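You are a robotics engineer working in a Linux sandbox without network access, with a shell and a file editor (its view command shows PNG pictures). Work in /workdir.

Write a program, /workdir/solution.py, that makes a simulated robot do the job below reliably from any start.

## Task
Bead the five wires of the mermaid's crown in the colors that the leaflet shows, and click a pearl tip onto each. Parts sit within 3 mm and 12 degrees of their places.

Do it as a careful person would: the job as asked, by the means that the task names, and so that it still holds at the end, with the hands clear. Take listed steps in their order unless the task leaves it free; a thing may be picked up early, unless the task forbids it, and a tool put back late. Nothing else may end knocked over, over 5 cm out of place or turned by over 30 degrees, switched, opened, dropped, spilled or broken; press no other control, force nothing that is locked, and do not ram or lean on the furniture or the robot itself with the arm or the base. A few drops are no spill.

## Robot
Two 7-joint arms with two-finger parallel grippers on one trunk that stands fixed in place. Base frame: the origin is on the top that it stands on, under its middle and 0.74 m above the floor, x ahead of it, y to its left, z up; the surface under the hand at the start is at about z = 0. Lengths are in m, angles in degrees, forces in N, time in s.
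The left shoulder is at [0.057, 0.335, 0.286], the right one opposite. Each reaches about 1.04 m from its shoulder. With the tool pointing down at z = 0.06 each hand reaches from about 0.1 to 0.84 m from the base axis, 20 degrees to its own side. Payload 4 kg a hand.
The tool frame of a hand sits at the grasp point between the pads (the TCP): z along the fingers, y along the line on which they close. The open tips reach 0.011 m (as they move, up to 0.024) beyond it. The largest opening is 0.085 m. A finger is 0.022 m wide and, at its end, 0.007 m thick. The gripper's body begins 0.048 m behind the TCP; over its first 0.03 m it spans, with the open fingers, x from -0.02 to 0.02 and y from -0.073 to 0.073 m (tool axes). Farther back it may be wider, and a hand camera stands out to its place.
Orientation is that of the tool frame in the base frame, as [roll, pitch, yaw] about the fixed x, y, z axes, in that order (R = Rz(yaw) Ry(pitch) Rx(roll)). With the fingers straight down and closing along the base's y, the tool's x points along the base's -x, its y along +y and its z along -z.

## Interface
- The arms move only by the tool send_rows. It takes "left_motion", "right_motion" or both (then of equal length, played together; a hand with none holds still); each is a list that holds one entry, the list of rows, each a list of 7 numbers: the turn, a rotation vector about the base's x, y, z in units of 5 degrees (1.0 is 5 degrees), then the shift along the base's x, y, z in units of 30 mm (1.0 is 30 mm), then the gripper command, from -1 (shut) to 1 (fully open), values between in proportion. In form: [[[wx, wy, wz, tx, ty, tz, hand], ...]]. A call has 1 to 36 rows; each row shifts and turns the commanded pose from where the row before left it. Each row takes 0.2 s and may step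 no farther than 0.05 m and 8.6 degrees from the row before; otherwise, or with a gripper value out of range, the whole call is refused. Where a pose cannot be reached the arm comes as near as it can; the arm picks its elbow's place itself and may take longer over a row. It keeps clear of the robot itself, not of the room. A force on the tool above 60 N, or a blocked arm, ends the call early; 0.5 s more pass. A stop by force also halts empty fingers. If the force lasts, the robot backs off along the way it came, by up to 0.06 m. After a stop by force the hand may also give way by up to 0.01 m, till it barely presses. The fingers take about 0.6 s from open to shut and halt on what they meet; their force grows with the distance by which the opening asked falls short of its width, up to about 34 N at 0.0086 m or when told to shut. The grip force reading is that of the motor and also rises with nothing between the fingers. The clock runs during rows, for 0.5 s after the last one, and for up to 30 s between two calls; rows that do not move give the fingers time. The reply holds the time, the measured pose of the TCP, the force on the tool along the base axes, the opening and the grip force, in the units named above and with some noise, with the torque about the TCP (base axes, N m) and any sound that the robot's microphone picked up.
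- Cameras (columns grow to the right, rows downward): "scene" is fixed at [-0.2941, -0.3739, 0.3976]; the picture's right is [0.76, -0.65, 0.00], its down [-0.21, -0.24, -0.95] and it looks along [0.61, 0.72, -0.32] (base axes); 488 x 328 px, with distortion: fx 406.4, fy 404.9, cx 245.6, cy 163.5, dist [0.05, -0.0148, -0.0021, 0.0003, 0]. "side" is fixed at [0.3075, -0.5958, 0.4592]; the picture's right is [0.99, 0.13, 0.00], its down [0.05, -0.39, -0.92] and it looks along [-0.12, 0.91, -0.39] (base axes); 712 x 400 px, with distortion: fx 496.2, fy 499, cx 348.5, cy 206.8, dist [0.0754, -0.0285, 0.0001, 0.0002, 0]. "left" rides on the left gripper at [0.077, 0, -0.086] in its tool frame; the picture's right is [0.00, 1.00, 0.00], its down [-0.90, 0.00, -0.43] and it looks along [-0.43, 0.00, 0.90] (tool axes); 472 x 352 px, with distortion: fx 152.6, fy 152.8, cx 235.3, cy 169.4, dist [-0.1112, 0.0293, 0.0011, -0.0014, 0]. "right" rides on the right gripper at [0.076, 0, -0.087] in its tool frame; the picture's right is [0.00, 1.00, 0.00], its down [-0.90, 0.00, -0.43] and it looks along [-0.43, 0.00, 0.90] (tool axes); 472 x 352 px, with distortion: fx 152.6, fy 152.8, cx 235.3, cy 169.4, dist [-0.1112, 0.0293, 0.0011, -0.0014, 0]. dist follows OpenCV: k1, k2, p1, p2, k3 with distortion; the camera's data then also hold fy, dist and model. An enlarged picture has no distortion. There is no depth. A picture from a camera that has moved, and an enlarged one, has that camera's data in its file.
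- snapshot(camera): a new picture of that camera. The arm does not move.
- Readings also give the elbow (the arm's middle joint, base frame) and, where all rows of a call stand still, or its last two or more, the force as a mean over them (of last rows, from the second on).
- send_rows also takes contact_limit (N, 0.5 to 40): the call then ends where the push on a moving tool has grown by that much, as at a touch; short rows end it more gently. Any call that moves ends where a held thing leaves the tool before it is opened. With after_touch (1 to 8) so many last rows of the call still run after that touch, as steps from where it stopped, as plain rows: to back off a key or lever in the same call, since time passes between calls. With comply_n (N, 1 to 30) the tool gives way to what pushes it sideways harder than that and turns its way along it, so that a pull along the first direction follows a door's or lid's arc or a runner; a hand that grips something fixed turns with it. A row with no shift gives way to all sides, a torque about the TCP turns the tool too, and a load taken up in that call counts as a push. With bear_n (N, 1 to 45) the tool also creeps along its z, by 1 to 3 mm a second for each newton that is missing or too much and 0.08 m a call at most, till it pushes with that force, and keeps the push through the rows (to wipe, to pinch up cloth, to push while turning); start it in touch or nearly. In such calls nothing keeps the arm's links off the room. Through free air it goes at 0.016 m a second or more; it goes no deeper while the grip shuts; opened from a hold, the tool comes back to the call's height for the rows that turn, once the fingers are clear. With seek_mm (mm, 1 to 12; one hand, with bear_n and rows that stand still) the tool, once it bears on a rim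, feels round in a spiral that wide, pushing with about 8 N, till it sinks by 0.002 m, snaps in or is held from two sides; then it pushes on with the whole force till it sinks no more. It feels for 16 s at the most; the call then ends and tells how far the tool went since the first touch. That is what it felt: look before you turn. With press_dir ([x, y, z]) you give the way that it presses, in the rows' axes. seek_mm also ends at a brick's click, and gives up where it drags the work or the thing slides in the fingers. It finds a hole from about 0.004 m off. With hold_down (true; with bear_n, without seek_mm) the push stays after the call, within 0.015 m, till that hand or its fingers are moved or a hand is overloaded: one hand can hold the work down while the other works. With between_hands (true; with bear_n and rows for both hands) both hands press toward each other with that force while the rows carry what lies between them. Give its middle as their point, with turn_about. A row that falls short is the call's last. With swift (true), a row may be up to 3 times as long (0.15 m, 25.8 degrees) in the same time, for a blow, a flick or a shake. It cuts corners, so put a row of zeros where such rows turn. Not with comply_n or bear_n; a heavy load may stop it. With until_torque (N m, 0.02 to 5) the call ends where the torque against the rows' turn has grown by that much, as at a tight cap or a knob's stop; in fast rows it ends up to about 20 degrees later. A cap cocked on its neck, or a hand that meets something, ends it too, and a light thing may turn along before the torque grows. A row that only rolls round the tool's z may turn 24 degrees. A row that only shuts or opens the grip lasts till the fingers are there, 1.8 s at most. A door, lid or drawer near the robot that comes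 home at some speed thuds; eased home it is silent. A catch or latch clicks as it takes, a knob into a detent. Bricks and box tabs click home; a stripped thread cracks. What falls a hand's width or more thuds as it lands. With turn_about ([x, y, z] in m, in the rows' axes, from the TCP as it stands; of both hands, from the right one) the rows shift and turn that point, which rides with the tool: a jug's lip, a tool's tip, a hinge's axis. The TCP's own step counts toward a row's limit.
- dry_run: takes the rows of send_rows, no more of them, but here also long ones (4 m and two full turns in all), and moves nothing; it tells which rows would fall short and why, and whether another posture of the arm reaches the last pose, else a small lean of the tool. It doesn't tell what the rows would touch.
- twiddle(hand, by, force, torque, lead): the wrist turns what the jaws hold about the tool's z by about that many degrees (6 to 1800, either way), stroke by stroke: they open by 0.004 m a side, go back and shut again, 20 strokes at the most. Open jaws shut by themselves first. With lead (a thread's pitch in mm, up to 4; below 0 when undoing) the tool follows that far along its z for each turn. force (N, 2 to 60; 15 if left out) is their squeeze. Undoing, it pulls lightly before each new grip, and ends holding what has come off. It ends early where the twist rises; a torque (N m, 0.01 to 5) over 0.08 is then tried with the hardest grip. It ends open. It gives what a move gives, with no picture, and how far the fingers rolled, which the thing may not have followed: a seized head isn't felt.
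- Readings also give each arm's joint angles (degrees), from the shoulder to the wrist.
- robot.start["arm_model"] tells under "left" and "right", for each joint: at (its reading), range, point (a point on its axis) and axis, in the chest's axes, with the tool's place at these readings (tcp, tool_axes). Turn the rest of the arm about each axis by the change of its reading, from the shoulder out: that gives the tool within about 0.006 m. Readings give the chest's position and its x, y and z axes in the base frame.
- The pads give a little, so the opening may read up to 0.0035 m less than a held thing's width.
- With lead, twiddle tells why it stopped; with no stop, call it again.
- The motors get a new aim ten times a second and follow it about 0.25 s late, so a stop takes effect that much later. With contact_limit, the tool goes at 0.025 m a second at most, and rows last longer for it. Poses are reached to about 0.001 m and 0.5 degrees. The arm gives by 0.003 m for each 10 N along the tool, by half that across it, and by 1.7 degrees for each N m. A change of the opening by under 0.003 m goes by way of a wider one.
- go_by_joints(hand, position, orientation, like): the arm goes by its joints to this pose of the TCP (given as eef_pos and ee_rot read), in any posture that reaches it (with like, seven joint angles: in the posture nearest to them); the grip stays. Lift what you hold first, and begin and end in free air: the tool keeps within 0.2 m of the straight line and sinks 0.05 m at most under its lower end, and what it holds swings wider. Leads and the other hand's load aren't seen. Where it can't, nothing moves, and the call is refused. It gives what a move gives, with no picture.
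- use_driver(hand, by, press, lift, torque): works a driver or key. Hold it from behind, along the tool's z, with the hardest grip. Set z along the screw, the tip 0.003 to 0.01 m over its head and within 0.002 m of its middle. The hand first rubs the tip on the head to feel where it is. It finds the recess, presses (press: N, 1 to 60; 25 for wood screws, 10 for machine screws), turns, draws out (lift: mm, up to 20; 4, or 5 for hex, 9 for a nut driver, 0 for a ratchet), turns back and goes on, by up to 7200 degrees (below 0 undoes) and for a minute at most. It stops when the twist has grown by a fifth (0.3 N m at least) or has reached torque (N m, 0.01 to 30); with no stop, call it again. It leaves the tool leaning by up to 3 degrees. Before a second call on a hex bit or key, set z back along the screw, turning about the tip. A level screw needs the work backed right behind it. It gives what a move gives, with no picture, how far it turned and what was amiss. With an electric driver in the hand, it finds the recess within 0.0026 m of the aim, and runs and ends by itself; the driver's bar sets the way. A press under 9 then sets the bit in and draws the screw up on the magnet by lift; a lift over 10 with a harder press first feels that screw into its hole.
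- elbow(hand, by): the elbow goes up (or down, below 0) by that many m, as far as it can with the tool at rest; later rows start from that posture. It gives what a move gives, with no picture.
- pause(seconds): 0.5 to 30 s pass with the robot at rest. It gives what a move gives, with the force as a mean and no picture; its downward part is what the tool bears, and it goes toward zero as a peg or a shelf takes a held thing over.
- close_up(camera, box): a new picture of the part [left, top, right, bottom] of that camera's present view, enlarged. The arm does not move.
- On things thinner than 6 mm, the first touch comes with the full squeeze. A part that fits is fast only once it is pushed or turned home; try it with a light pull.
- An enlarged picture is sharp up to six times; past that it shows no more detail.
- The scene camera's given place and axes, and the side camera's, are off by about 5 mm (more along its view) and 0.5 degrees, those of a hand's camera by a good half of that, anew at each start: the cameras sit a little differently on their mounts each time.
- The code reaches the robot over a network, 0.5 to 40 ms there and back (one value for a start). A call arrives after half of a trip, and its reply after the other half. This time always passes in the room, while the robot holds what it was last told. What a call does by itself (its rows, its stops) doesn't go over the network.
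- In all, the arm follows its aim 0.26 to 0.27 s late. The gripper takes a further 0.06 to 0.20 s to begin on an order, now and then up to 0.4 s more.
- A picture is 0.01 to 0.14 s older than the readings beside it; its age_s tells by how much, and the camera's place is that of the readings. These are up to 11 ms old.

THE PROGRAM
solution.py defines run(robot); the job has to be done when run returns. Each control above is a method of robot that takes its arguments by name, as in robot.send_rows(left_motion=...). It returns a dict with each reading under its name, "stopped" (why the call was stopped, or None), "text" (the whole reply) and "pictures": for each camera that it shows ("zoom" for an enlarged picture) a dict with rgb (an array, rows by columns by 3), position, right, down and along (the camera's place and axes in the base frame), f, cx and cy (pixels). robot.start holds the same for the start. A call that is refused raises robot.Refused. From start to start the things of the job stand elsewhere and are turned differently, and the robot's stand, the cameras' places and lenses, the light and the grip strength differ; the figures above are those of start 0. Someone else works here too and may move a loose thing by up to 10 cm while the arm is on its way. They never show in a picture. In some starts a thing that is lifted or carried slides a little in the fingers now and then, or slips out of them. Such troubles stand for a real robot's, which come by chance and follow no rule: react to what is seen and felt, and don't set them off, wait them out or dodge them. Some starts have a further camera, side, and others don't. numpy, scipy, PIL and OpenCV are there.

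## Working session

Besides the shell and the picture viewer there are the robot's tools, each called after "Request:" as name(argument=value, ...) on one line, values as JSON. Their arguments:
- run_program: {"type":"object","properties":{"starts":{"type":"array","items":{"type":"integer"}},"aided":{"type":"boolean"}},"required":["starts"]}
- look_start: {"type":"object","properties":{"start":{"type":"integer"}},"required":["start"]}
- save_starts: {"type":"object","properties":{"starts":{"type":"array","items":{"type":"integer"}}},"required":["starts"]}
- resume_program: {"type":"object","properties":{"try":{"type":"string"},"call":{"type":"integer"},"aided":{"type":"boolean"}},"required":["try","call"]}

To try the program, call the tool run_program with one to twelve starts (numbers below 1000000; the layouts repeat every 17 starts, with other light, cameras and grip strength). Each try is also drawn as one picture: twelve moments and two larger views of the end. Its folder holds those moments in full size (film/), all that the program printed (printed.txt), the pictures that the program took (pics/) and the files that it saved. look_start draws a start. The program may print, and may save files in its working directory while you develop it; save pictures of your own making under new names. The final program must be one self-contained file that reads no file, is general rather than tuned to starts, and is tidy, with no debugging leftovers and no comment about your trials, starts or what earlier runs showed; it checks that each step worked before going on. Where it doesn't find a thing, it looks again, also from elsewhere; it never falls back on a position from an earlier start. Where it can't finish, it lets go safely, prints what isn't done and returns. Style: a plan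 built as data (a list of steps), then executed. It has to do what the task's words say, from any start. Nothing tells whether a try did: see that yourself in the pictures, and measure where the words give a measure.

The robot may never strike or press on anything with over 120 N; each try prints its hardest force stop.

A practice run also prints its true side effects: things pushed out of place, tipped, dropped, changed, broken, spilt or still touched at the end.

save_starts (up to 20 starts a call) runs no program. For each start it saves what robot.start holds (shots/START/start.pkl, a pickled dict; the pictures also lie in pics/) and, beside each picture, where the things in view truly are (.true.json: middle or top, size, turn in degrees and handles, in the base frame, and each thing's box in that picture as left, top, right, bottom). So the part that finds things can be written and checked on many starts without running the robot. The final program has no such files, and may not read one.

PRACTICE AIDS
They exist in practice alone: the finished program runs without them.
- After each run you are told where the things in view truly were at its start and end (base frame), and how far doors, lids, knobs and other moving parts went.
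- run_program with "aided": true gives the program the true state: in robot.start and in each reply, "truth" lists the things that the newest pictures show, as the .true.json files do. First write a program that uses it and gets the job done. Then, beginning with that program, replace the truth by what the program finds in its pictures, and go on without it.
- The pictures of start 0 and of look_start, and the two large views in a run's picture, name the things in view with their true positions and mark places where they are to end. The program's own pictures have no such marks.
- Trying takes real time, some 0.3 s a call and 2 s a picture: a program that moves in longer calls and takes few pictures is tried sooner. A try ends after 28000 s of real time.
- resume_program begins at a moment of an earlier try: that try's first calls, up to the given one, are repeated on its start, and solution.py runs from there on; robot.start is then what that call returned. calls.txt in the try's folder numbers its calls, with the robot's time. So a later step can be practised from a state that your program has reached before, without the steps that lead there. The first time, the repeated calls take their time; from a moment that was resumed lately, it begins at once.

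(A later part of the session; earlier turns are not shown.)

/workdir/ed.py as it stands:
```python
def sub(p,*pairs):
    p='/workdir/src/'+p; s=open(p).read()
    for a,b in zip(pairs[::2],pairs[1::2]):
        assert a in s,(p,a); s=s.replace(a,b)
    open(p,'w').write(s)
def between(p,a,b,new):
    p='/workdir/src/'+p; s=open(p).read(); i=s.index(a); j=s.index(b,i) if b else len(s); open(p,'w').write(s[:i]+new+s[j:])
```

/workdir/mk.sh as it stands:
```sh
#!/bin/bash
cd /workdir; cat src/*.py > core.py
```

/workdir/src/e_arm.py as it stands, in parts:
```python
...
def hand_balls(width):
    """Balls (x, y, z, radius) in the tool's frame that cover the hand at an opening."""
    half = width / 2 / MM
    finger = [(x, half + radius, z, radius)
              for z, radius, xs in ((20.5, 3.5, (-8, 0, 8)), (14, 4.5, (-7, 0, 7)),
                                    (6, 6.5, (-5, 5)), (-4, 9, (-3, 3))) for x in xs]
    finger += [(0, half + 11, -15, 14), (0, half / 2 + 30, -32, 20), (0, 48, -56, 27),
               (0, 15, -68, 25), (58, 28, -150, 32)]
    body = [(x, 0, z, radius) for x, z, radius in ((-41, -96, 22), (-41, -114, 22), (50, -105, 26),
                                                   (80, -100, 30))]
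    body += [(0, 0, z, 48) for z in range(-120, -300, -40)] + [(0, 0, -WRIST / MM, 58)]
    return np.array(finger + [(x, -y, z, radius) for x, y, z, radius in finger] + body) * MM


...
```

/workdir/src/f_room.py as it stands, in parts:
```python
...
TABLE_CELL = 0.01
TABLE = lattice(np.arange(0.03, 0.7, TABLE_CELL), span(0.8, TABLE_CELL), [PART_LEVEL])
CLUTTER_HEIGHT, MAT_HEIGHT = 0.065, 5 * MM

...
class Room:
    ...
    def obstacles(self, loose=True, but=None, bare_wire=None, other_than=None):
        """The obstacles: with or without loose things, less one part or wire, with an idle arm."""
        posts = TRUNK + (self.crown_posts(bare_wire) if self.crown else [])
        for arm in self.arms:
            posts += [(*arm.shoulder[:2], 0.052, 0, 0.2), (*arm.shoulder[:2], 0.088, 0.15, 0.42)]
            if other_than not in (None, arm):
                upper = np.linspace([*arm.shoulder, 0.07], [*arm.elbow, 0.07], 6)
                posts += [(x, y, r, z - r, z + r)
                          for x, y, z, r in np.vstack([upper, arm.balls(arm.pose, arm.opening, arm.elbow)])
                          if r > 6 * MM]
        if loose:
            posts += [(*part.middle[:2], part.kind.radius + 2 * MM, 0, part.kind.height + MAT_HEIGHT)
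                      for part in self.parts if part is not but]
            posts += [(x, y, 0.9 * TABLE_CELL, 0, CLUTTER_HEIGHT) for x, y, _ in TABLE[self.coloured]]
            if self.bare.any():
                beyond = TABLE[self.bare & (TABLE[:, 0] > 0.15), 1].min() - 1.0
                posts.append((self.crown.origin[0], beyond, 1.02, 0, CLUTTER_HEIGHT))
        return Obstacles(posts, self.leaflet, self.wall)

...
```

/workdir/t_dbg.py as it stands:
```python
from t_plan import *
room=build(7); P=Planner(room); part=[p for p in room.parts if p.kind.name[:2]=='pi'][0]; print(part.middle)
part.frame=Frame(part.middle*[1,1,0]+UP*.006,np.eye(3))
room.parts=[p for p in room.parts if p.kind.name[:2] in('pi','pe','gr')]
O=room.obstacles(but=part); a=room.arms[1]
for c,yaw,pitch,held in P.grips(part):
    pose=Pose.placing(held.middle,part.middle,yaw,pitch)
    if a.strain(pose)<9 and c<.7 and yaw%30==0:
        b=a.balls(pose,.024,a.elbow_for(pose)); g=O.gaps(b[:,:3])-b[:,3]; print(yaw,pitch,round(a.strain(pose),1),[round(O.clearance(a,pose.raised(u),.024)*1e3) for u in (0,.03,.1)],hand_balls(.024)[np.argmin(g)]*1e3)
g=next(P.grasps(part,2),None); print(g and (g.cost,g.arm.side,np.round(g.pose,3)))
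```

View /workdir/v/a.png

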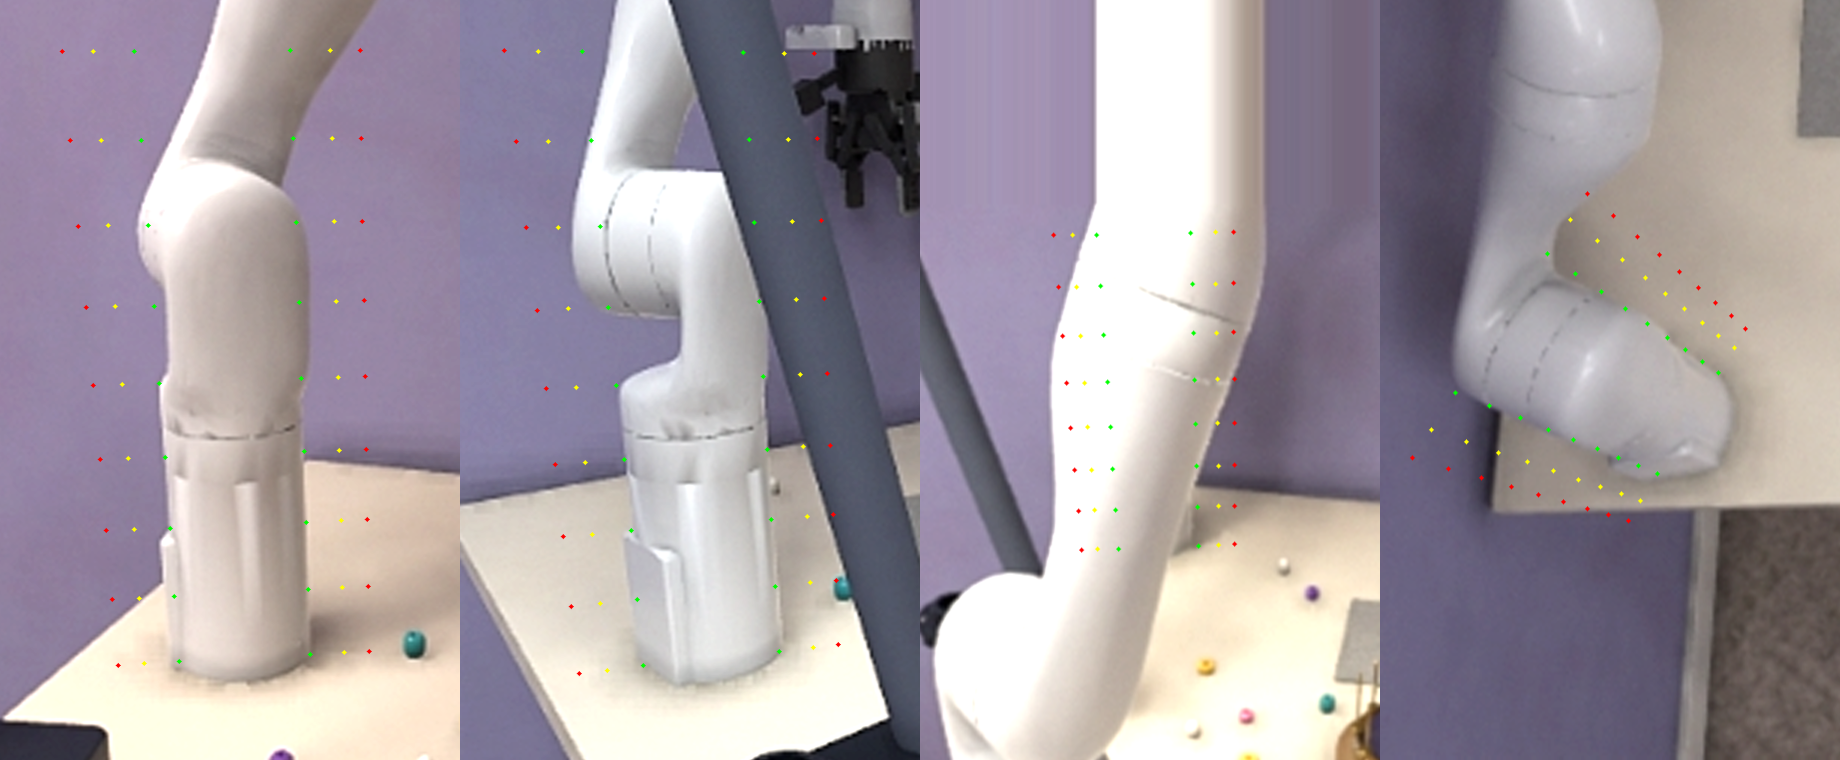

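```bash
cd /workdir && python - <<'E'
from ed import *
sub('f_room.py','(*arm.shoulder[:2], 0.052, 0, 0.2), (*arm.shoulder[:2], 0.088, 0.15, 0.42)','(*arm.shoulder[:2], 0.051, 0, 0.25), (*arm.shoulder[:2], 0.07, 0.22, 0.4)','[*arm.shoulder, 0.07], [*arm.elbow, 0.07], 6)','[*arm.shoulder, 0.06], [*arm.elbow, 0.06], 8)','0.9 * TABLE_CELL, 0, CLUTTER_HEIGHT','0.75 * TABLE_CELL, 0, CLUTTER_HEIGHT','CLUTTER_HEIGHT, MAT_HEIGHT = 0.065','CLUTTER_HEIGHT, MAT_HEIGHT = 0.06')
sub('e_arm.py','(0, 48, -56, 27)','(0, half / 4 + 42, -56, 26)')
E
./mk.sh; python t_dbg.py | sed 's/np.float64//g' | tail -1
(timeout 500 python t_plan2.py 1 0 1 2 3 4 5 6 7 8 > v/p1.txt 2>&1 & timeout 500 python t_plan2.py 1 9 10 11 12 13 14 15 16 > v/p2.txt 2>&1; wait); cat v/p1.txt v/p2.txt | sed 's/np.float64//g; s/ [a-z][a-z][LR]-\?[08]\b//g'
```

```text
((3.9601591767641224), 'left', array([  0.137,  -0.345,   0.028,   0.   , -24.   ]))
0 23s teR-16 yeR16 peR-15>62T11>(4.0)R0
1 19s teR60(4.0) yeL-35
2 13s yeR16 yeR-24 puR16 peL-16 peL-40
3 11s yeR15
4 11s puR-32
5 9s yeR-24
6 15s yeL-24
7 31s teL50(4.8) piL-24(3.5) peL60(3.9)
8 12s yeR-16 teL-16 peR24 peR16
9 26s yeR-30 yeL-40 piL-10>62T18>(4.9)L-8 peL-16 peL-40
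10 13s teL-16
11 12s puL-16
12 15s yeR10
13 12s puL40(5.3)
14 22s puL-24 puR60(3.3)
15 13s yeL-16 puL-16
16 14s piR-24(3.2) peL-40(5.2)
```

```bash
cd /workdir && wc -l src/*.py && cat src/a_head.py src/b_vision.py
```

```text
  122 src/a_head.py
  153 src/b_vision.py
   68 src/c_crown.py
  260 src/d_things.py
  193 src/e_arm.py
  168 src/f_room.py
  200 src/g_plan.py
  322 src/h_job.py
 1486 total
"""Bead the mermaid's crown as its leaflet shows and click a pearl tip onto each wire.

Everything is measured with the hand cameras, by fitting the outlines of known shapes to
enlarged pictures.  Lengths are in metres and angles in degrees.
"""
from contextlib import suppress
from dataclasses import dataclass, replace
from functools import lru_cache
from heapq import heapify, heappop, heappush, merge
from itertools import chain, islice, product
from math import atan2, cos, degrees, hypot, radians, sin
from typing import NamedTuple

import cv2
import numpy as np
from scipy.spatial.transform import Rotation

cv2.setNumThreads(1)
MM = 1e-3
UP = np.array([0.0, 0.0, 1.0])


# ---------------------------------------------------------------- geometry

def turn(vector):
    """Rotation matrix of a rotation vector given in degrees."""
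    return cv2.Rodrigues(np.radians(np.asarray(vector, float)))[0]


def heading(angle):
    """Level unit vectors that point at the given angles."""
    angle = np.radians(angle)
    return np.stack([np.cos(angle), np.sin(angle), np.zeros_like(angle)], -1)


def bearing(vector):
    return degrees(atan2(vector[1], vector[0]))


def wrap(angle):
    return (angle + 180) % 360 - 180


def unit(vector):
    return vector / np.linalg.norm(vector, axis=-1, keepdims=True)


def apart(a, b):
    """Level distance between two points."""
    return hypot(a[0] - b[0], a[1] - b[1])


def lattice(*values):
    """All combinations of the given coordinate values, one to a row."""
    return np.stack(np.meshgrid(*values, indexing="ij"), -1).reshape(-1, len(values))


def span(reach, step):
    return np.arange(-round(reach / step), round(reach / step) + 1) * step


class Frame(NamedTuple):
    """A place and three axes (the columns of a matrix)."""
    origin: np.ndarray
    axes: np.ndarray

    def outer(self, points):
        return self.origin + np.asarray(points) @ self.axes.T

    def inner(self, points):
        return (np.asarray(points) - self.origin) @ self.axes

    def carry(self, other):
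        return Frame(self.outer(other.origin), self.axes @ other.axes)

    def relative(self, other):
        return Frame(self.inner(other.origin), self.axes.T @ other.axes)

    def nudged(self, change):
        """Shifted along its own axes, tilted about its x and y, then spun about its z."""
        tilt, spin = turn([change[3], change[4], 0]), turn([0, 0, change[5]])
        return self.carry(Frame(np.asarray(change[:3]), tilt @ spin))


class Pose(NamedTuple):
    """A pose of the tool.  Its camera stands towards yaw; a pitch points the fingers that way."""
    x: float
    y: float
    z: float
    yaw: float
    pitch: float

    @property
    def tcp(self):
        return np.array(self[:3])

    @property
    def frame(self):
        return Frame(self.tcp, tool_axes(self.yaw, self.pitch))

    def shifted(self, by):
        return Pose(*(self.tcp + by), self.yaw, self.pitch)

    def raised(self, by):
        return self._replace(z=self.z + by)

    def remoteness(self, other):
        """A length that tells how much movement lies between two poses."""
        angle = hypot(wrap(self.yaw - other.yaw), self.pitch - other.pitch)
        return hypot(apart(self, other), self.z - other.z) + 2 * MM * angle

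    @staticmethod
    def placing(tool_point, point, yaw, pitch):
        """The pose that brings a point of the tool frame to a point of the room."""
        return Pose(*(point - tool_axes(yaw, pitch) @ tool_point), yaw, pitch)


@lru_cache(maxsize=4096)
def tool_axes(yaw, pitch):
    c, s, level, rise = cos(radians(yaw)), sin(radians(yaw)), cos(radians(pitch)), sin(radians(pitch))
    return np.array([[c * level, s, c * rise], [s * level, -c, s * rise], [rise, 0, -level]])


# ---------------------------------------------------------------- pictures and outline fitting

def camera_frame(picture):
    axes = np.column_stack([picture[name] for name in ("right", "down", "along")])
    return Frame(np.array(picture["position"], float), Rotation.from_matrix(axes).as_matrix())


class View:
    """A picture with the place of its camera, and its edges."""

    def __init__(self, picture, camera=None):
        self.rgb = np.asarray(picture["rgb"])
        self.camera = camera or camera_frame(picture)
        self.focal = np.array([picture["f"], picture.get("fy", picture["f"])])
        self.middle = np.array([picture["cx"], picture["cy"]])
        self.bend = picture.get("dist", (0.0, 0.0))[:2]
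        colour = self.rgb.astype(np.float32)
        light = cv2.blur(cv2.blur(colour.mean(2), (61, 61)), (61, 61))
        self.even = cv2.GaussianBlur(colour, (0, 0), 0.9) / (light[..., None] + 25)
        down, right = np.gradient(self.even - cv2.GaussianBlur(self.even, (0, 0), 2.0), axis=(0, 1))
        xx, yy, xy = (cv2.GaussianBlur(t.sum(2), (0, 0), 1.0)
                      for t in (right * right, down * down, right * down))
        self.grain = np.dstack([xx - yy, 2 * xy]) / (xx + yy + 0.018 ** 2)[..., None]

    def project(self, points, camera=None):
        seen = (camera or self.camera).inner(points)
        flat = np.clip(seen[..., :2] / np.maximum(seen[..., 2:], 1e-3), -2.5, 2.5)
        if any(self.bend):
            spread = (flat ** 2).sum(-1, keepdims=True)
            flat = flat * np.maximum(1 + self.bend[0] * spread + self.bend[1] * spread ** 2, 0.5)
        return flat * self.focal + self.middle

    def point_at(self, pixel, height):
        """Where the ray through a pixel of an enlarged picture meets a level plane."""
        ray = self.camera.axes @ np.append((pixel - self.middle) / self.focal, 1)
        return self.camera.origin + ray * (height - self.camera.origin[2]) / ray[2]

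    def shows(self, pixels, margin=3):
        size = np.array(self.rgb.shape[1::-1])
        return ((pixels > margin) & (pixels < size - 1 - margin)).all(-1)

    @staticmethod
    def sample(image, pixels):
        return cv2.remap(image, pixels.astype(np.float32), None, cv2.INTER_LINEAR)

    def levelled(self, height, cell):
        """The same picture as if taken straight down, with square cells on a level plane."""
        corners = lattice(*([0, size] for size in self.rgb.shape[1::-1]))
        plan = np.array([self.point_at(corner, height) - self.camera.origin for corner in corners])
        low, high = np.clip(plan.min(0), -0.5, 0.5), np.clip(plan.max(0), -0.5, 0.5)
        xs, ys = np.meshgrid(np.arange(low[0], high[0], cell), np.arange(high[1], low[1], -cell))
        pixels = self.project(self.camera.origin + np.dstack([xs, ys, np.full_like(xs, low[2])]))
        rgb = cv2.remap(self.rgb, pixels.astype(np.float32), None, cv2.INTER_LINEAR,
                        borderMode=cv2.BORDER_REPLICATE)
        picture = dict(rgb=rgb, f=-low[2] / cell, cx=-low[0] / cell, cy=high[1] / cell)
        return View(picture, Frame(self.camera.origin, tool_axes(0, 0))), self.shows(pixels)

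    def normals(self, points, tangents):
        along = self.project(points + 0.1 * MM * unit(tangents)) - self.project(points)
        return unit(along[:, ::-1] * [1, -1] + 1e-12)

    def agreement(self, points, tangents, shifts):
        """For each shift of an outline, how well the picture's edges run along it (-1 to 1)."""
        x, y = self.normals(points, tangents).T
        wanted = np.column_stack([x * x - y * y, 2 * x * y])
        blocks = np.array_split(shifts, 1 + len(shifts) * len(points) // 100000)
        return np.concatenate([
            (self.sample(self.grain, self.project(points + block[:, None])) * wanted).sum(2).mean(1)
            for block in blocks])

    def edges(self, pixels, normals, reach):
        """The edge nearest to each pixel along its normal, and how clear that edge is."""
        steps = np.arange(-reach - 1, reach + 1.01, 0.5)
        line = self.sample(self.even, pixels[:, None] + normals[:, None] * steps[:, None])
        slope, steps = np.linalg.norm(line[:, 2:] - line[:, :-2], axis=2), steps[2:-2]
        before, here, after = slope[:, :-2], slope[:, 1:-1], slope[:, 2:]
        peaks = (here >= after) & (here > before)
        best = np.argmax(peaks * np.sqrt(here) * np.exp(-(steps / reach) ** 2), 1)
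        a, b, c = (side[np.arange(len(best)), best] for side in (before, here, after))
        offset = steps[best] + 0.25 * np.clip((a - c) / np.minimum(a - 2 * b + c, -1e-9), -1, 1)
        clear = peaks.any(1) * self.shows(pixels) * b ** 2 / (b ** 2 + 0.02 ** 2)
        return pixels + normals * offset[:, None], clear


class Fit(NamedTuple):
    frame: Frame
    score: float
    mount_change: np.ndarray


def scan(views, outline, frame, shifts):
    """The shift of a shape that suits the views best, and how well it does."""
    total = 0
    for view in views:
        points, tangents = outline(frame.inner(view.camera.origin))
        total = total + view.agreement(frame.outer(points), tangents @ frame.axes.T, shifts)
    return shifts[np.argmax(total)], total.max() / len(views)


def fit(views, outline, frame, leeway, reaches, shifts=None):
    """Draw a shape's outline onto the edges in the views, starting from a frame.

    The leeway tells how far the shape (six numbers) and the camera's mount (six more, if
    given) may be off.  Shifts, one for each view, tell where to begin the search in it.
    """
    leeway = np.pad(np.asarray(leeway, float), (0, 12 - len(leeway)))
    free = np.eye(12)[leeway > 0] * leeway
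    change = np.zeros(len(free))

    def drawn(view, points, change):
        values = change @ free
        return view.project(frame.nudged(values[:6]).outer(points), view.camera.nudged(values[6:]))

    def misses(marks, change):
        return np.concatenate([((drawn(view, points, change) - found) * normals).sum(1)
                               for view, points, normals, found, _ in marks])

    for reach in reaches:
        marks, now = [], frame.nudged((change @ free)[:6])
        for index, view in enumerate(views):
            points, tangents = outline(now.inner(view.camera.origin))
            normals = view.normals(now.outer(points), tangents @ now.axes.T)
            if shifts is None:
                found, clear = view.edges(drawn(view, points, change), normals, reach)
            else:
                found, clear = view.project(now.outer(points) + shifts[index]), np.ones(len(points))
            marks.append((view, points, normals, found, clear))
        clear = np.concatenate([mark[4] for mark in marks])
        miss = misses(marks, change)
        slopes = np.column_stack([(misses(marks, change + step) - miss) / 1e-3
                                  for step in 1e-3 * np.eye(len(change))])
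        step, doubt = np.zeros(len(change)), (0.3 + 0.2 * reach if shifts is None else 1e3)
        for _ in range(6):
            weighted = slopes.T * clear / (1 + ((miss + slopes @ step) / doubt) ** 2) ** 2
            step = -np.linalg.solve(weighted @ slopes + np.eye(len(step)), weighted @ miss + change)
        change, shifts = change + step, None
    score = np.mean(clear * np.exp(-misses(marks, change) ** 2))
    return Fit(frame.nudged((change @ free)[:6]), float(score), (change @ free)[6:])


def ring(radius, height, angles):
    """Points and tangents on a level circle."""
    return radius * heading(angles) + height * UP, heading(angles + 90)


def line(start, end, count):
    return np.linspace(start, end, count), np.tile(np.subtract(end, start), (count, 1))


def joined(pieces):
    return tuple(np.vstack(column) for column in zip(*pieces))
```

```bash
cd /workdir && cat src/c_crown.py src/d_things.py
```

```text
# ---------------------------------------------------------------- the crown
# Its frame lies in the middle of the band, level with the wires' collars, x to the middle wire.

COLLAR_HEIGHT, COLLAR_RADIUS = 40 * MM, 5.65 * MM
BAND_TOP, BAND_INSIDE, BAND_OUTSIDE = -2.2 * MM, 49.65 * MM, 52.35 * MM
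STAND_RADIUS, STAND_HEIGHT = 67.5 * MM, 20 * MM
BRACKETS = np.array([[0, 79, 0], [0, -79, 0]]) * MM
WIRE_FEET = 51.05 * MM * heading(38.0 * np.arange(-2, 3))
WIRE_LENGTHS = np.array([22, 48, 56, 48, 22]) * MM
WIRE_RADIUS, WIRE_END = 1.33 * MM, 8 * MM


def crown_outline(eye):
    pieces = []
    for foot, length in zip(WIRE_FEET, WIRE_LENGTHS):
        away = bearing(foot - eye)
        points, tangents = ring(COLLAR_RADIUS, 0, away + np.r_[-100:-25:10, 30:101:10])
        pieces.append((points + foot, tangents))
        if apart(foot, eye) > 0.15 * (eye[2] - length):
            for side in foot + WIRE_RADIUS * heading(away + np.array([-90, 90])):
                pieces.append(line(side + 6 * MM * UP, side + (length - 4 * MM) * UP,
                                   int(length / (2 * MM)) - 3))
    angles = np.arange(0, 360, 3.0)
    points = BAND_INSIDE * heading(angles)
    bare = np.linalg.norm(points[:, None] - WIRE_FEET, axis=2).min(1) > 9 * MM
    facing = ((eye - points) * heading(angles)).sum(1)
    pieces.append(ring(BAND_INSIDE, BAND_TOP, angles[bare & (facing > 5 * MM)]))
    pieces.append(ring(BAND_OUTSIDE, BAND_TOP, angles[bare & (facing < -5 * MM)]))
    return joined(pieces)


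def spot_crown(views):
    """Roughly where a warm-coloured ring lies round a dark velvet middle, or None."""
    cell = 4 * MM
    xs, ys = np.arange(0.0, 0.7, cell), np.arange(-0.7, 0.7, cell)
    plane = lattice(xs, ys, [0.025]).reshape(len(xs), len(ys), 3)
    across, along = np.meshgrid(span(0.07, cell), span(0.07, cell))
    radius = np.hypot(across, along)
    masks = [radius < 0.03] + [(radius > 0.048) & (radius < 0.064) & (a * across > 0) & (b * along > 0)
                               for a, b in product((-1, 1), repeat=2)]
    total = 0
    for view in views:
        red, _, blue = cv2.split(view.sample(view.rgb.astype(np.float32), view.project(plane)))
        warmth = (red - blue) / (red + blue + 10)
        middle, *quarters = (cv2.filter2D(warmth, -1, mask / mask.sum()) for mask in masks)
        total = total + np.maximum(np.sort(quarters, axis=0)[:2].mean(0) - middle, 0) ** 2
    best = np.unravel_index(np.argmax(total), total.shape)
    return plane[best] if total[best] > 0.2 ** 2 else None


def measure_crown(views, near):
    """Fit the crown and the error of the camera's mount to views from several sides."""
    start = np.array([near[0], near[1], COLLAR_HEIGHT])
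    coarse, fine = (lattice(span(reach, step), span(reach, step), [0.0])
                    for reach, step in ((20 * MM, 1.5 * MM), (8 * MM, 0.75 * MM)))
    band = Frame(start, np.eye(3))
    middles = [start + scan([view], lambda eye: ring(51 * MM, BAND_TOP, np.arange(0, 360, 5.0)),
                            band, coarse)[0] for view in views]
    nearby = lattice(span(2 * MM, MM), span(2 * MM, MM), [0.0])
    yaw = max(np.arange(0, 360, 2.0), key=lambda yaw: sum(
        scan([view], crown_outline, Frame(middle, turn([0, 0, yaw])), nearby)[1]
        for view, middle in zip(views[:3], middles)))
    frame = Frame(np.median(middles, axis=0), turn([0, 0, yaw]))
    shifts = [scan([view], crown_outline, frame, fine)[0] for view in views]
    leeway = [0.01, 0.01, MM, 0, 0, 3] + [3 * MM] * 3 + [0.4] * 3
    return fit(views, crown_outline, frame, leeway, (6, 5, 4, 3, 2, 2), shifts)


# ---------------------------------------------------------------- beads and pearl tips
# A part's frame lies in its middle, with z along its hole and towards a tip's point.

class Kind:
    """A sort of part.

    Ink is the saturation above which the leaflet draws it as new rather than faded.  Its
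    shape is given as rings of (radius, height) in mm.
    """

    def __init__(self, name, hue, ink, facets, rings, two_ended=True):
        self.name, self.hue, self.ink, self.facets, self.two_ended = name, hue, ink, facets, two_ended
        rings = np.array(rings + [(r, -z) for r, z in rings if two_ended]) * MM
        self.corners = np.vstack([ring(r, z, np.arange(facets) * 360 / facets)[0] for r, z in rings])
        self.radius, self.height = rings[:, 0].max(), np.ptp(rings[:, 1])

    def outline(self, eye):
        towards = unit(eye)
        across = unit(np.cross(towards, np.eye(3)[np.argmin(abs(towards))]))
        rays = self.corners - eye
        flat = rays @ np.column_stack([across, np.cross(towards, across)]) / (rays @ towards)[:, None]
        order = cv2.convexHull(flat.astype(np.float32), returnPoints=False)[:, 0]
        order = np.append(order, order[0])
        length = np.append(0, np.cumsum(np.linalg.norm(np.diff(flat[order], axis=0), axis=1)))
        marks, hull = (np.arange(64) + 0.5) / 64 * length[-1], self.corners[order]
        pieces = [(np.column_stack([np.interp(marks, length, column) for column in hull.T]),
                   np.diff(hull, axis=0)[np.searchsorted(length, marks) - 1])]
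        if towards[2] < -0.5 or (towards[2] > 0.5 and self.two_ended):
            mouth = np.sign(towards[2]) * (self.height / 2 - 0.6 * MM)
            pieces.append(ring(2.3 * MM, mouth, np.arange(0, 360, 30.0)))
        return joined(pieces)

    def spins(self):
        """The turns about its hole that are worth telling apart."""
        return (0, 180 / self.facets) if self.facets < 20 else (0,)


BEADS = [Kind("purple bead", 263, 0.35, 8, [(5, 7), (7.5, 4.05)]),
         Kind("teal bead", 189, 0.43, 32, [(5.85, 8), (7.3, 5.5), (7.95, 3), (8, 0.5)]),
         Kind("yellow bead", 45, 0.47, 12, [(6.8, 5), (9, 4.05)]),
         Kind("pink bead", 325, 0.3, 32, [(4.5, 6), (5.95, 5.2), (6.9, 4), (7, 2)]),
         Kind("green bead", 115, 0.42, 32, [(4.5, 6), (5.95, 5.2), (6.9, 4), (7, 2)])]
PEARL_TIP = Kind("pearl tip", None, None, 32, [(5, -9), (6.6, -7), (6.85, -4), (6.9, -1), (6.2, 2),
                                         (5.05, 5), (2.5, 7.6), (0.4, 9)], two_ended=False)
PART_LEVEL = 8 * MM


@dataclass(eq=False)
class Part:
    """A part in the room or in the tool's frame, and how well its outline was seen there."""
    kind: Kind
    frame: Frame
    score: float = 1.0

    @property
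    def middle(self):
        return self.frame.origin

    @property
    def axis(self):
        return self.frame.axes[:, 2]

    @property
    def tilt(self):
        rise = abs(self.axis[2]) if self.kind.two_ended else self.axis[2]
        return np.degrees(np.arccos(np.clip(rise, -1, 1)))

    def extent(self, direction):
        """How far it reaches from its middle in a direction."""
        return float(np.max(self.kind.corners @ (self.frame.axes.T @ direction)))

    def carried_by(self, tool):
        return replace(self, frame=tool.carry(self.frame))

    def relative_to(self, tool):
        return replace(self, frame=tool.relative(self.frame))


def hue_and_depth(rgb, white):
    """Hue in degrees and saturation from 0 to 1, once the camera's colour cast is taken out."""
    hsv = cv2.cvtColor((rgb / white).astype(np.float32).reshape(-1, 1, 3), cv2.COLOR_RGB2HSV)
    return hsv[:, 0, 0].reshape(rgb.shape[:-1]), hsv[:, 0, 1].reshape(rgb.shape[:-1])


def white_of(view):
    pixels = view.rgb.reshape(-1, 3).astype(float)
    return np.median(pixels[pixels.sum(1) >= np.percentile(pixels.sum(1), 70)], axis=0)


def kind_by_colour(view, middle, white):
    """The sort of part that has the colour seen round a point, or None."""
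    spots = middle + lattice(span(4 * MM, MM), span(4 * MM, MM), [0.0]) @ view.camera.axes.T
    colours = view.sample(view.rgb, view.project(spots)[None])[0] / white
    deepest = np.argsort(np.ptp(colours, axis=1))[len(colours) // 2:]
    hue, depth = hue_and_depth(colours[deepest].mean(0), 1.0)
    if depth < 0.22:
        return PEARL_TIP if colours.mean() > 0.3 else None
    return next((kind for kind in BEADS if abs(wrap(hue - kind.hue)) < 17), None)


def settle_part(views, guess, shifts, leeway):
    """Fit a part to the views, after trying the given shifts of the guess."""
    kind = guess.kind
    pixel = np.linalg.norm(guess.middle - views[0].camera.origin) / views[0].focal[0]
    middle = guess.middle + scan(views, kind.outline, guess.frame, shifts)[0]
    fits = (fit(views, kind.outline, Frame(middle, guess.frame.axes @ turn([0, 0, spin])), leeway,
                np.array([1.0, 0.75, 0.6, 0.5]) * max(2.5, 0.9 * MM / pixel))
            for spin in kind.spins())
    best = max(fits, key=lambda found: found.score)
    return Part(kind, best.frame, best.score)


def measure_part(views, guess):
    """The place and attitude of a loose part, from close views out of different directions."""
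    kind, leeway = guess.kind, [2 * MM, 2 * MM, 2 * MM, 8, 8, 10]
    wide = lattice(span(9 * MM, 0.75 * MM), span(9 * MM, 0.75 * MM), span(7.5 * MM, 1.5 * MM))
    near = lattice(span(3 * MM, 0.75 * MM), span(3 * MM, 0.75 * MM), span(3 * MM, 1.5 * MM))
    upright = settle_part(views, Part(kind, Frame(guess.middle, np.eye(3))), wide, leeway)
    attitudes = [turn(tilt * heading(way)) for tilt, step in ((25, 60), (90, 20))
                 for way in range(0, 180 if tilt == 90 and kind.two_ended else 360, step)]
    others = [settle_part(views, Part(kind, Frame(upright.middle, axes)), near, leeway)
              for axes in attitudes]
    best = max([upright] + others, key=lambda part: part.score + 0.04 * (part.tilt < 8))
    return replace(best, frame=Frame(best.middle, np.eye(3))) if best.tilt < 8 else best


def measure_held(view, tool, held):
    """How a part sits between the fingers, given in the tool's frame like the guess."""
    shifts = lattice(span(7 * MM, 0.5 * MM), span(MM, 0.5 * MM), span(7 * MM, 0.5 * MM)) @ tool.axes.T
    trials = []
    for lean in (0, -20, 20, -40, 40):
        guess = replace(held, frame=Frame(held.middle, turn([0, lean, 0]) @ held.frame.axes))
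        found = settle_part([view], guess.carried_by(tool), shifts, [MM, MM, MM, 4, 4, 5])
        trials.append((found.score - 0.002 * abs(lean), found.relative_to(tool)))
        if found.score > 0.7:
            break
    return max(trials, key=lambda trial: trial[0])[1]


def stands_alone(view, part, white):
    """False for a round detail of something larger that has the part's colour."""
    if part.kind is PEARL_TIP:
        return True
    around = part.middle + ring(part.kind.radius + 5 * MM, 0, np.arange(0, 360, 10.0))[0]
    hue, depth = hue_and_depth(view.sample(view.rgb, view.project(around)[None])[0], white)
    return np.mean((abs(wrap(hue - part.kind.hue)) < 20) & (depth > 0.3)) < 0.15


def spot_parts(view, white, in_sight):
    """The parts in a picture taken from above.  in_sight tells which points lie open to view."""
    cell = 0.7 * MM
    plan, shown = view.levelled(PART_LEVEL, cell)
    across, down = np.meshgrid(span(11 * MM, cell), span(11 * MM, cell))
    weight = np.exp(-((np.hypot(across, down) - 7.5 * MM) / (1.2 * MM)) ** 2)
    twice = 2 * np.arctan2(down, across)
    roundness = sum(cv2.filter2D(plan.grain[..., index], -1, weight * wave(twice) / weight.sum())
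                    for index, wave in enumerate((np.cos, np.sin)))
    inside = cv2.erode(shown.astype(np.uint8), np.ones((25, 25)), borderValue=0) > 0
    peaks = (roundness == cv2.dilate(roundness, np.ones((21, 21)))) & (roundness > 0.27) & inside
    shifts = lattice(span(5 * MM, cell), span(5 * MM, cell), [0.0])
    parts = []
    for row, column in np.argwhere(peaks):
        middle = plan.point_at(np.array([column, row]), PART_LEVEL)
        kind = kind_by_colour(view, middle, white)
        if kind and in_sight(middle):
            part = settle_part([view], Part(kind, Frame(middle, np.eye(3))), shifts, [2 * MM, 2 * MM])
            part.score = (part.score + roundness[row, column]) / 2
            if (part.score > 0.39 and kind_by_colour(view, part.middle, white) is kind
                    and stands_alone(view, part, white)):
                parts.append(part)
    return parts


def surface_at(view, points, white):
    """For points on the table: whether something coloured shows there, and whether it is bare."""
    pixels = view.project(points)[None]
    colour = view.sample(cv2.medianBlur(view.rgb, 7), pixels)[0]
    coloured = (hue_and_depth(colour, white)[1] > 0.35) & ((colour / white).max(1) > 0.25)
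    edges = cv2.dilate(cv2.blur(np.linalg.norm(view.grain, axis=2), (7, 7)), np.ones((17, 17)))
    return coloured, ~coloured & (view.sample(edges, pixels)[0] < 0.3)


# ---------------------------------------------------------------- the leaflet and the wall
# The leaflet's frame lies in the middle of its lower edge, x to its right and y up the page.

PAGE_HALF, PAGE_HEIGHT, PAGE_SLOPE = 0.212, 0.303, 60.0
PANEL, PANEL_CORNER = np.array([0.1015, 0.1313]), np.array([-0.203, 0.0084])
BEAD_PANELS = [(1, 1), (2, 1), (3, 1), (0, 0)]


def leaflet_outline(_eye):
    left, bottom = PANEL_CORNER
    top = bottom + 2 * PANEL[1]
    uprights = [(x, 0, PAGE_HEIGHT) for x in (-PAGE_HALF, PAGE_HALF)]
    uprights += [(left + k * PANEL[0], bottom, top) for k in range(5)]
    return joined([line((x, low, 0), (x, high, 0), 14) for x, low, high in uprights]
                  + [line((left, y, 0), (-left, y, 0), 20)
                     for y in (0, bottom + PANEL[1], top, PAGE_HEIGHT)])


def find_leaflet(view, crown):
    """The leaflet that leans behind the crown."""
    def leaning(yaw, origin):
        return Frame(origin, turn([0, 0, yaw - 90]) @ turn([PAGE_SLOPE, 0, 0]))

    start = np.array([crown[0] + 0.18, crown[1], 2 * MM])
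    shifts = lattice(span(0.09, 4 * MM), span(0.16, 4 * MM), [0.0])
    trials = {yaw: scan([view], leaflet_outline, leaning(yaw, start), shifts) for yaw in span(24, 1.5)}
    yaw = max(trials, key=lambda yaw: trials[yaw][1])
    return refine_leaflet([view], leaning(yaw, start + trials[yaw][0]))


def refine_leaflet(views, leaflet):
    shifts = lattice(span(9 * MM, MM), span(12 * MM, MM), span(3 * MM, 1.5 * MM))
    start = Frame(leaflet.origin + scan(views, leaflet_outline, leaflet, shifts)[0], leaflet.axes)
    return fit(views, leaflet_outline, start, [5 * MM] * 3 + [1.0] * 3, (4, 3, 2, 2))


def panel_points(leaflet, panel, step):
    """The points of a panel's drawing, below its list of parts, as rows of an upright picture."""
    across, up = np.meshgrid(np.arange(0, PANEL[0], step), np.arange(0.1, 0.01, -step))
    corner = PANEL_CORNER + PANEL * panel
    return leaflet.outer(np.dstack([corner[0] + across, corner[1] + up, np.zeros_like(up)]))


def new_beads(view, leaflet, panel):
    """The beads that a panel draws in full colour, as (distance from its left edge, kind)."""
    step = 0.5 * MM
    drawing = view.sample(view.rgb, view.project(panel_points(leaflet, panel, step)))
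    hue, depth = hue_and_depth(drawing, np.percentile(drawing, 75, axis=(0, 1)))
    beads = []
    for kind in BEADS:
        inked = ((abs(wrap(hue - kind.hue)) < 20) & (depth > kind.ink)).astype(np.uint8)
        solid = cv2.morphologyEx(inked, cv2.MORPH_OPEN, np.ones((9, 9), np.uint8))
        _, _, sizes, middles = cv2.connectedComponentsWithStats(solid)
        beads += [(middle[0] * step, kind) for size, middle in zip(sizes[1:], middles[1:])
                  if size[cv2.CC_STAT_AREA] * step ** 2 > (6 * MM) ** 2]
    return sorted(beads, key=lambda bead: bead[0])


def read_pattern(layers):
    """(wire, kind) in the leaflet's order, or None if the beads read do not fill the wires."""
    columns = np.array([place for place, _ in layers[0]])
    if len(columns) != len(WIRE_FEET):
        return None
    pattern = [(int(np.argmin(abs(columns - place))), kind) for layer in layers for place, kind in layer]
    heights = [sum(kind.height for on, kind in pattern if on == wire) for wire in range(len(columns))]
    return pattern if np.all(abs(WIRE_LENGTHS - WIRE_END - heights) < 3 * MM) else None


def find_wall(view, crown):
    """The long straight edge where the table ends on the left, as a frame with y into the wall."""
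    start = np.array([crown[0], crown[1], 0.0])
    shifts = lattice([0.0], np.arange(0.35, 0.8, 3 * MM), [0.0])
    trials = {yaw: scan([view], lambda _eye: line((-0.25, 0, 0), (0.3, 0, 0), 60),
                        Frame(start, turn([0, 0, yaw])), shifts) for yaw in span(20, 0.5)}
    yaw = max(trials, key=lambda yaw: trials[yaw][1])
    return Frame(start + trials[yaw][0], turn([0, 0, yaw])) if trials[yaw][1] > 0.5 else None
```

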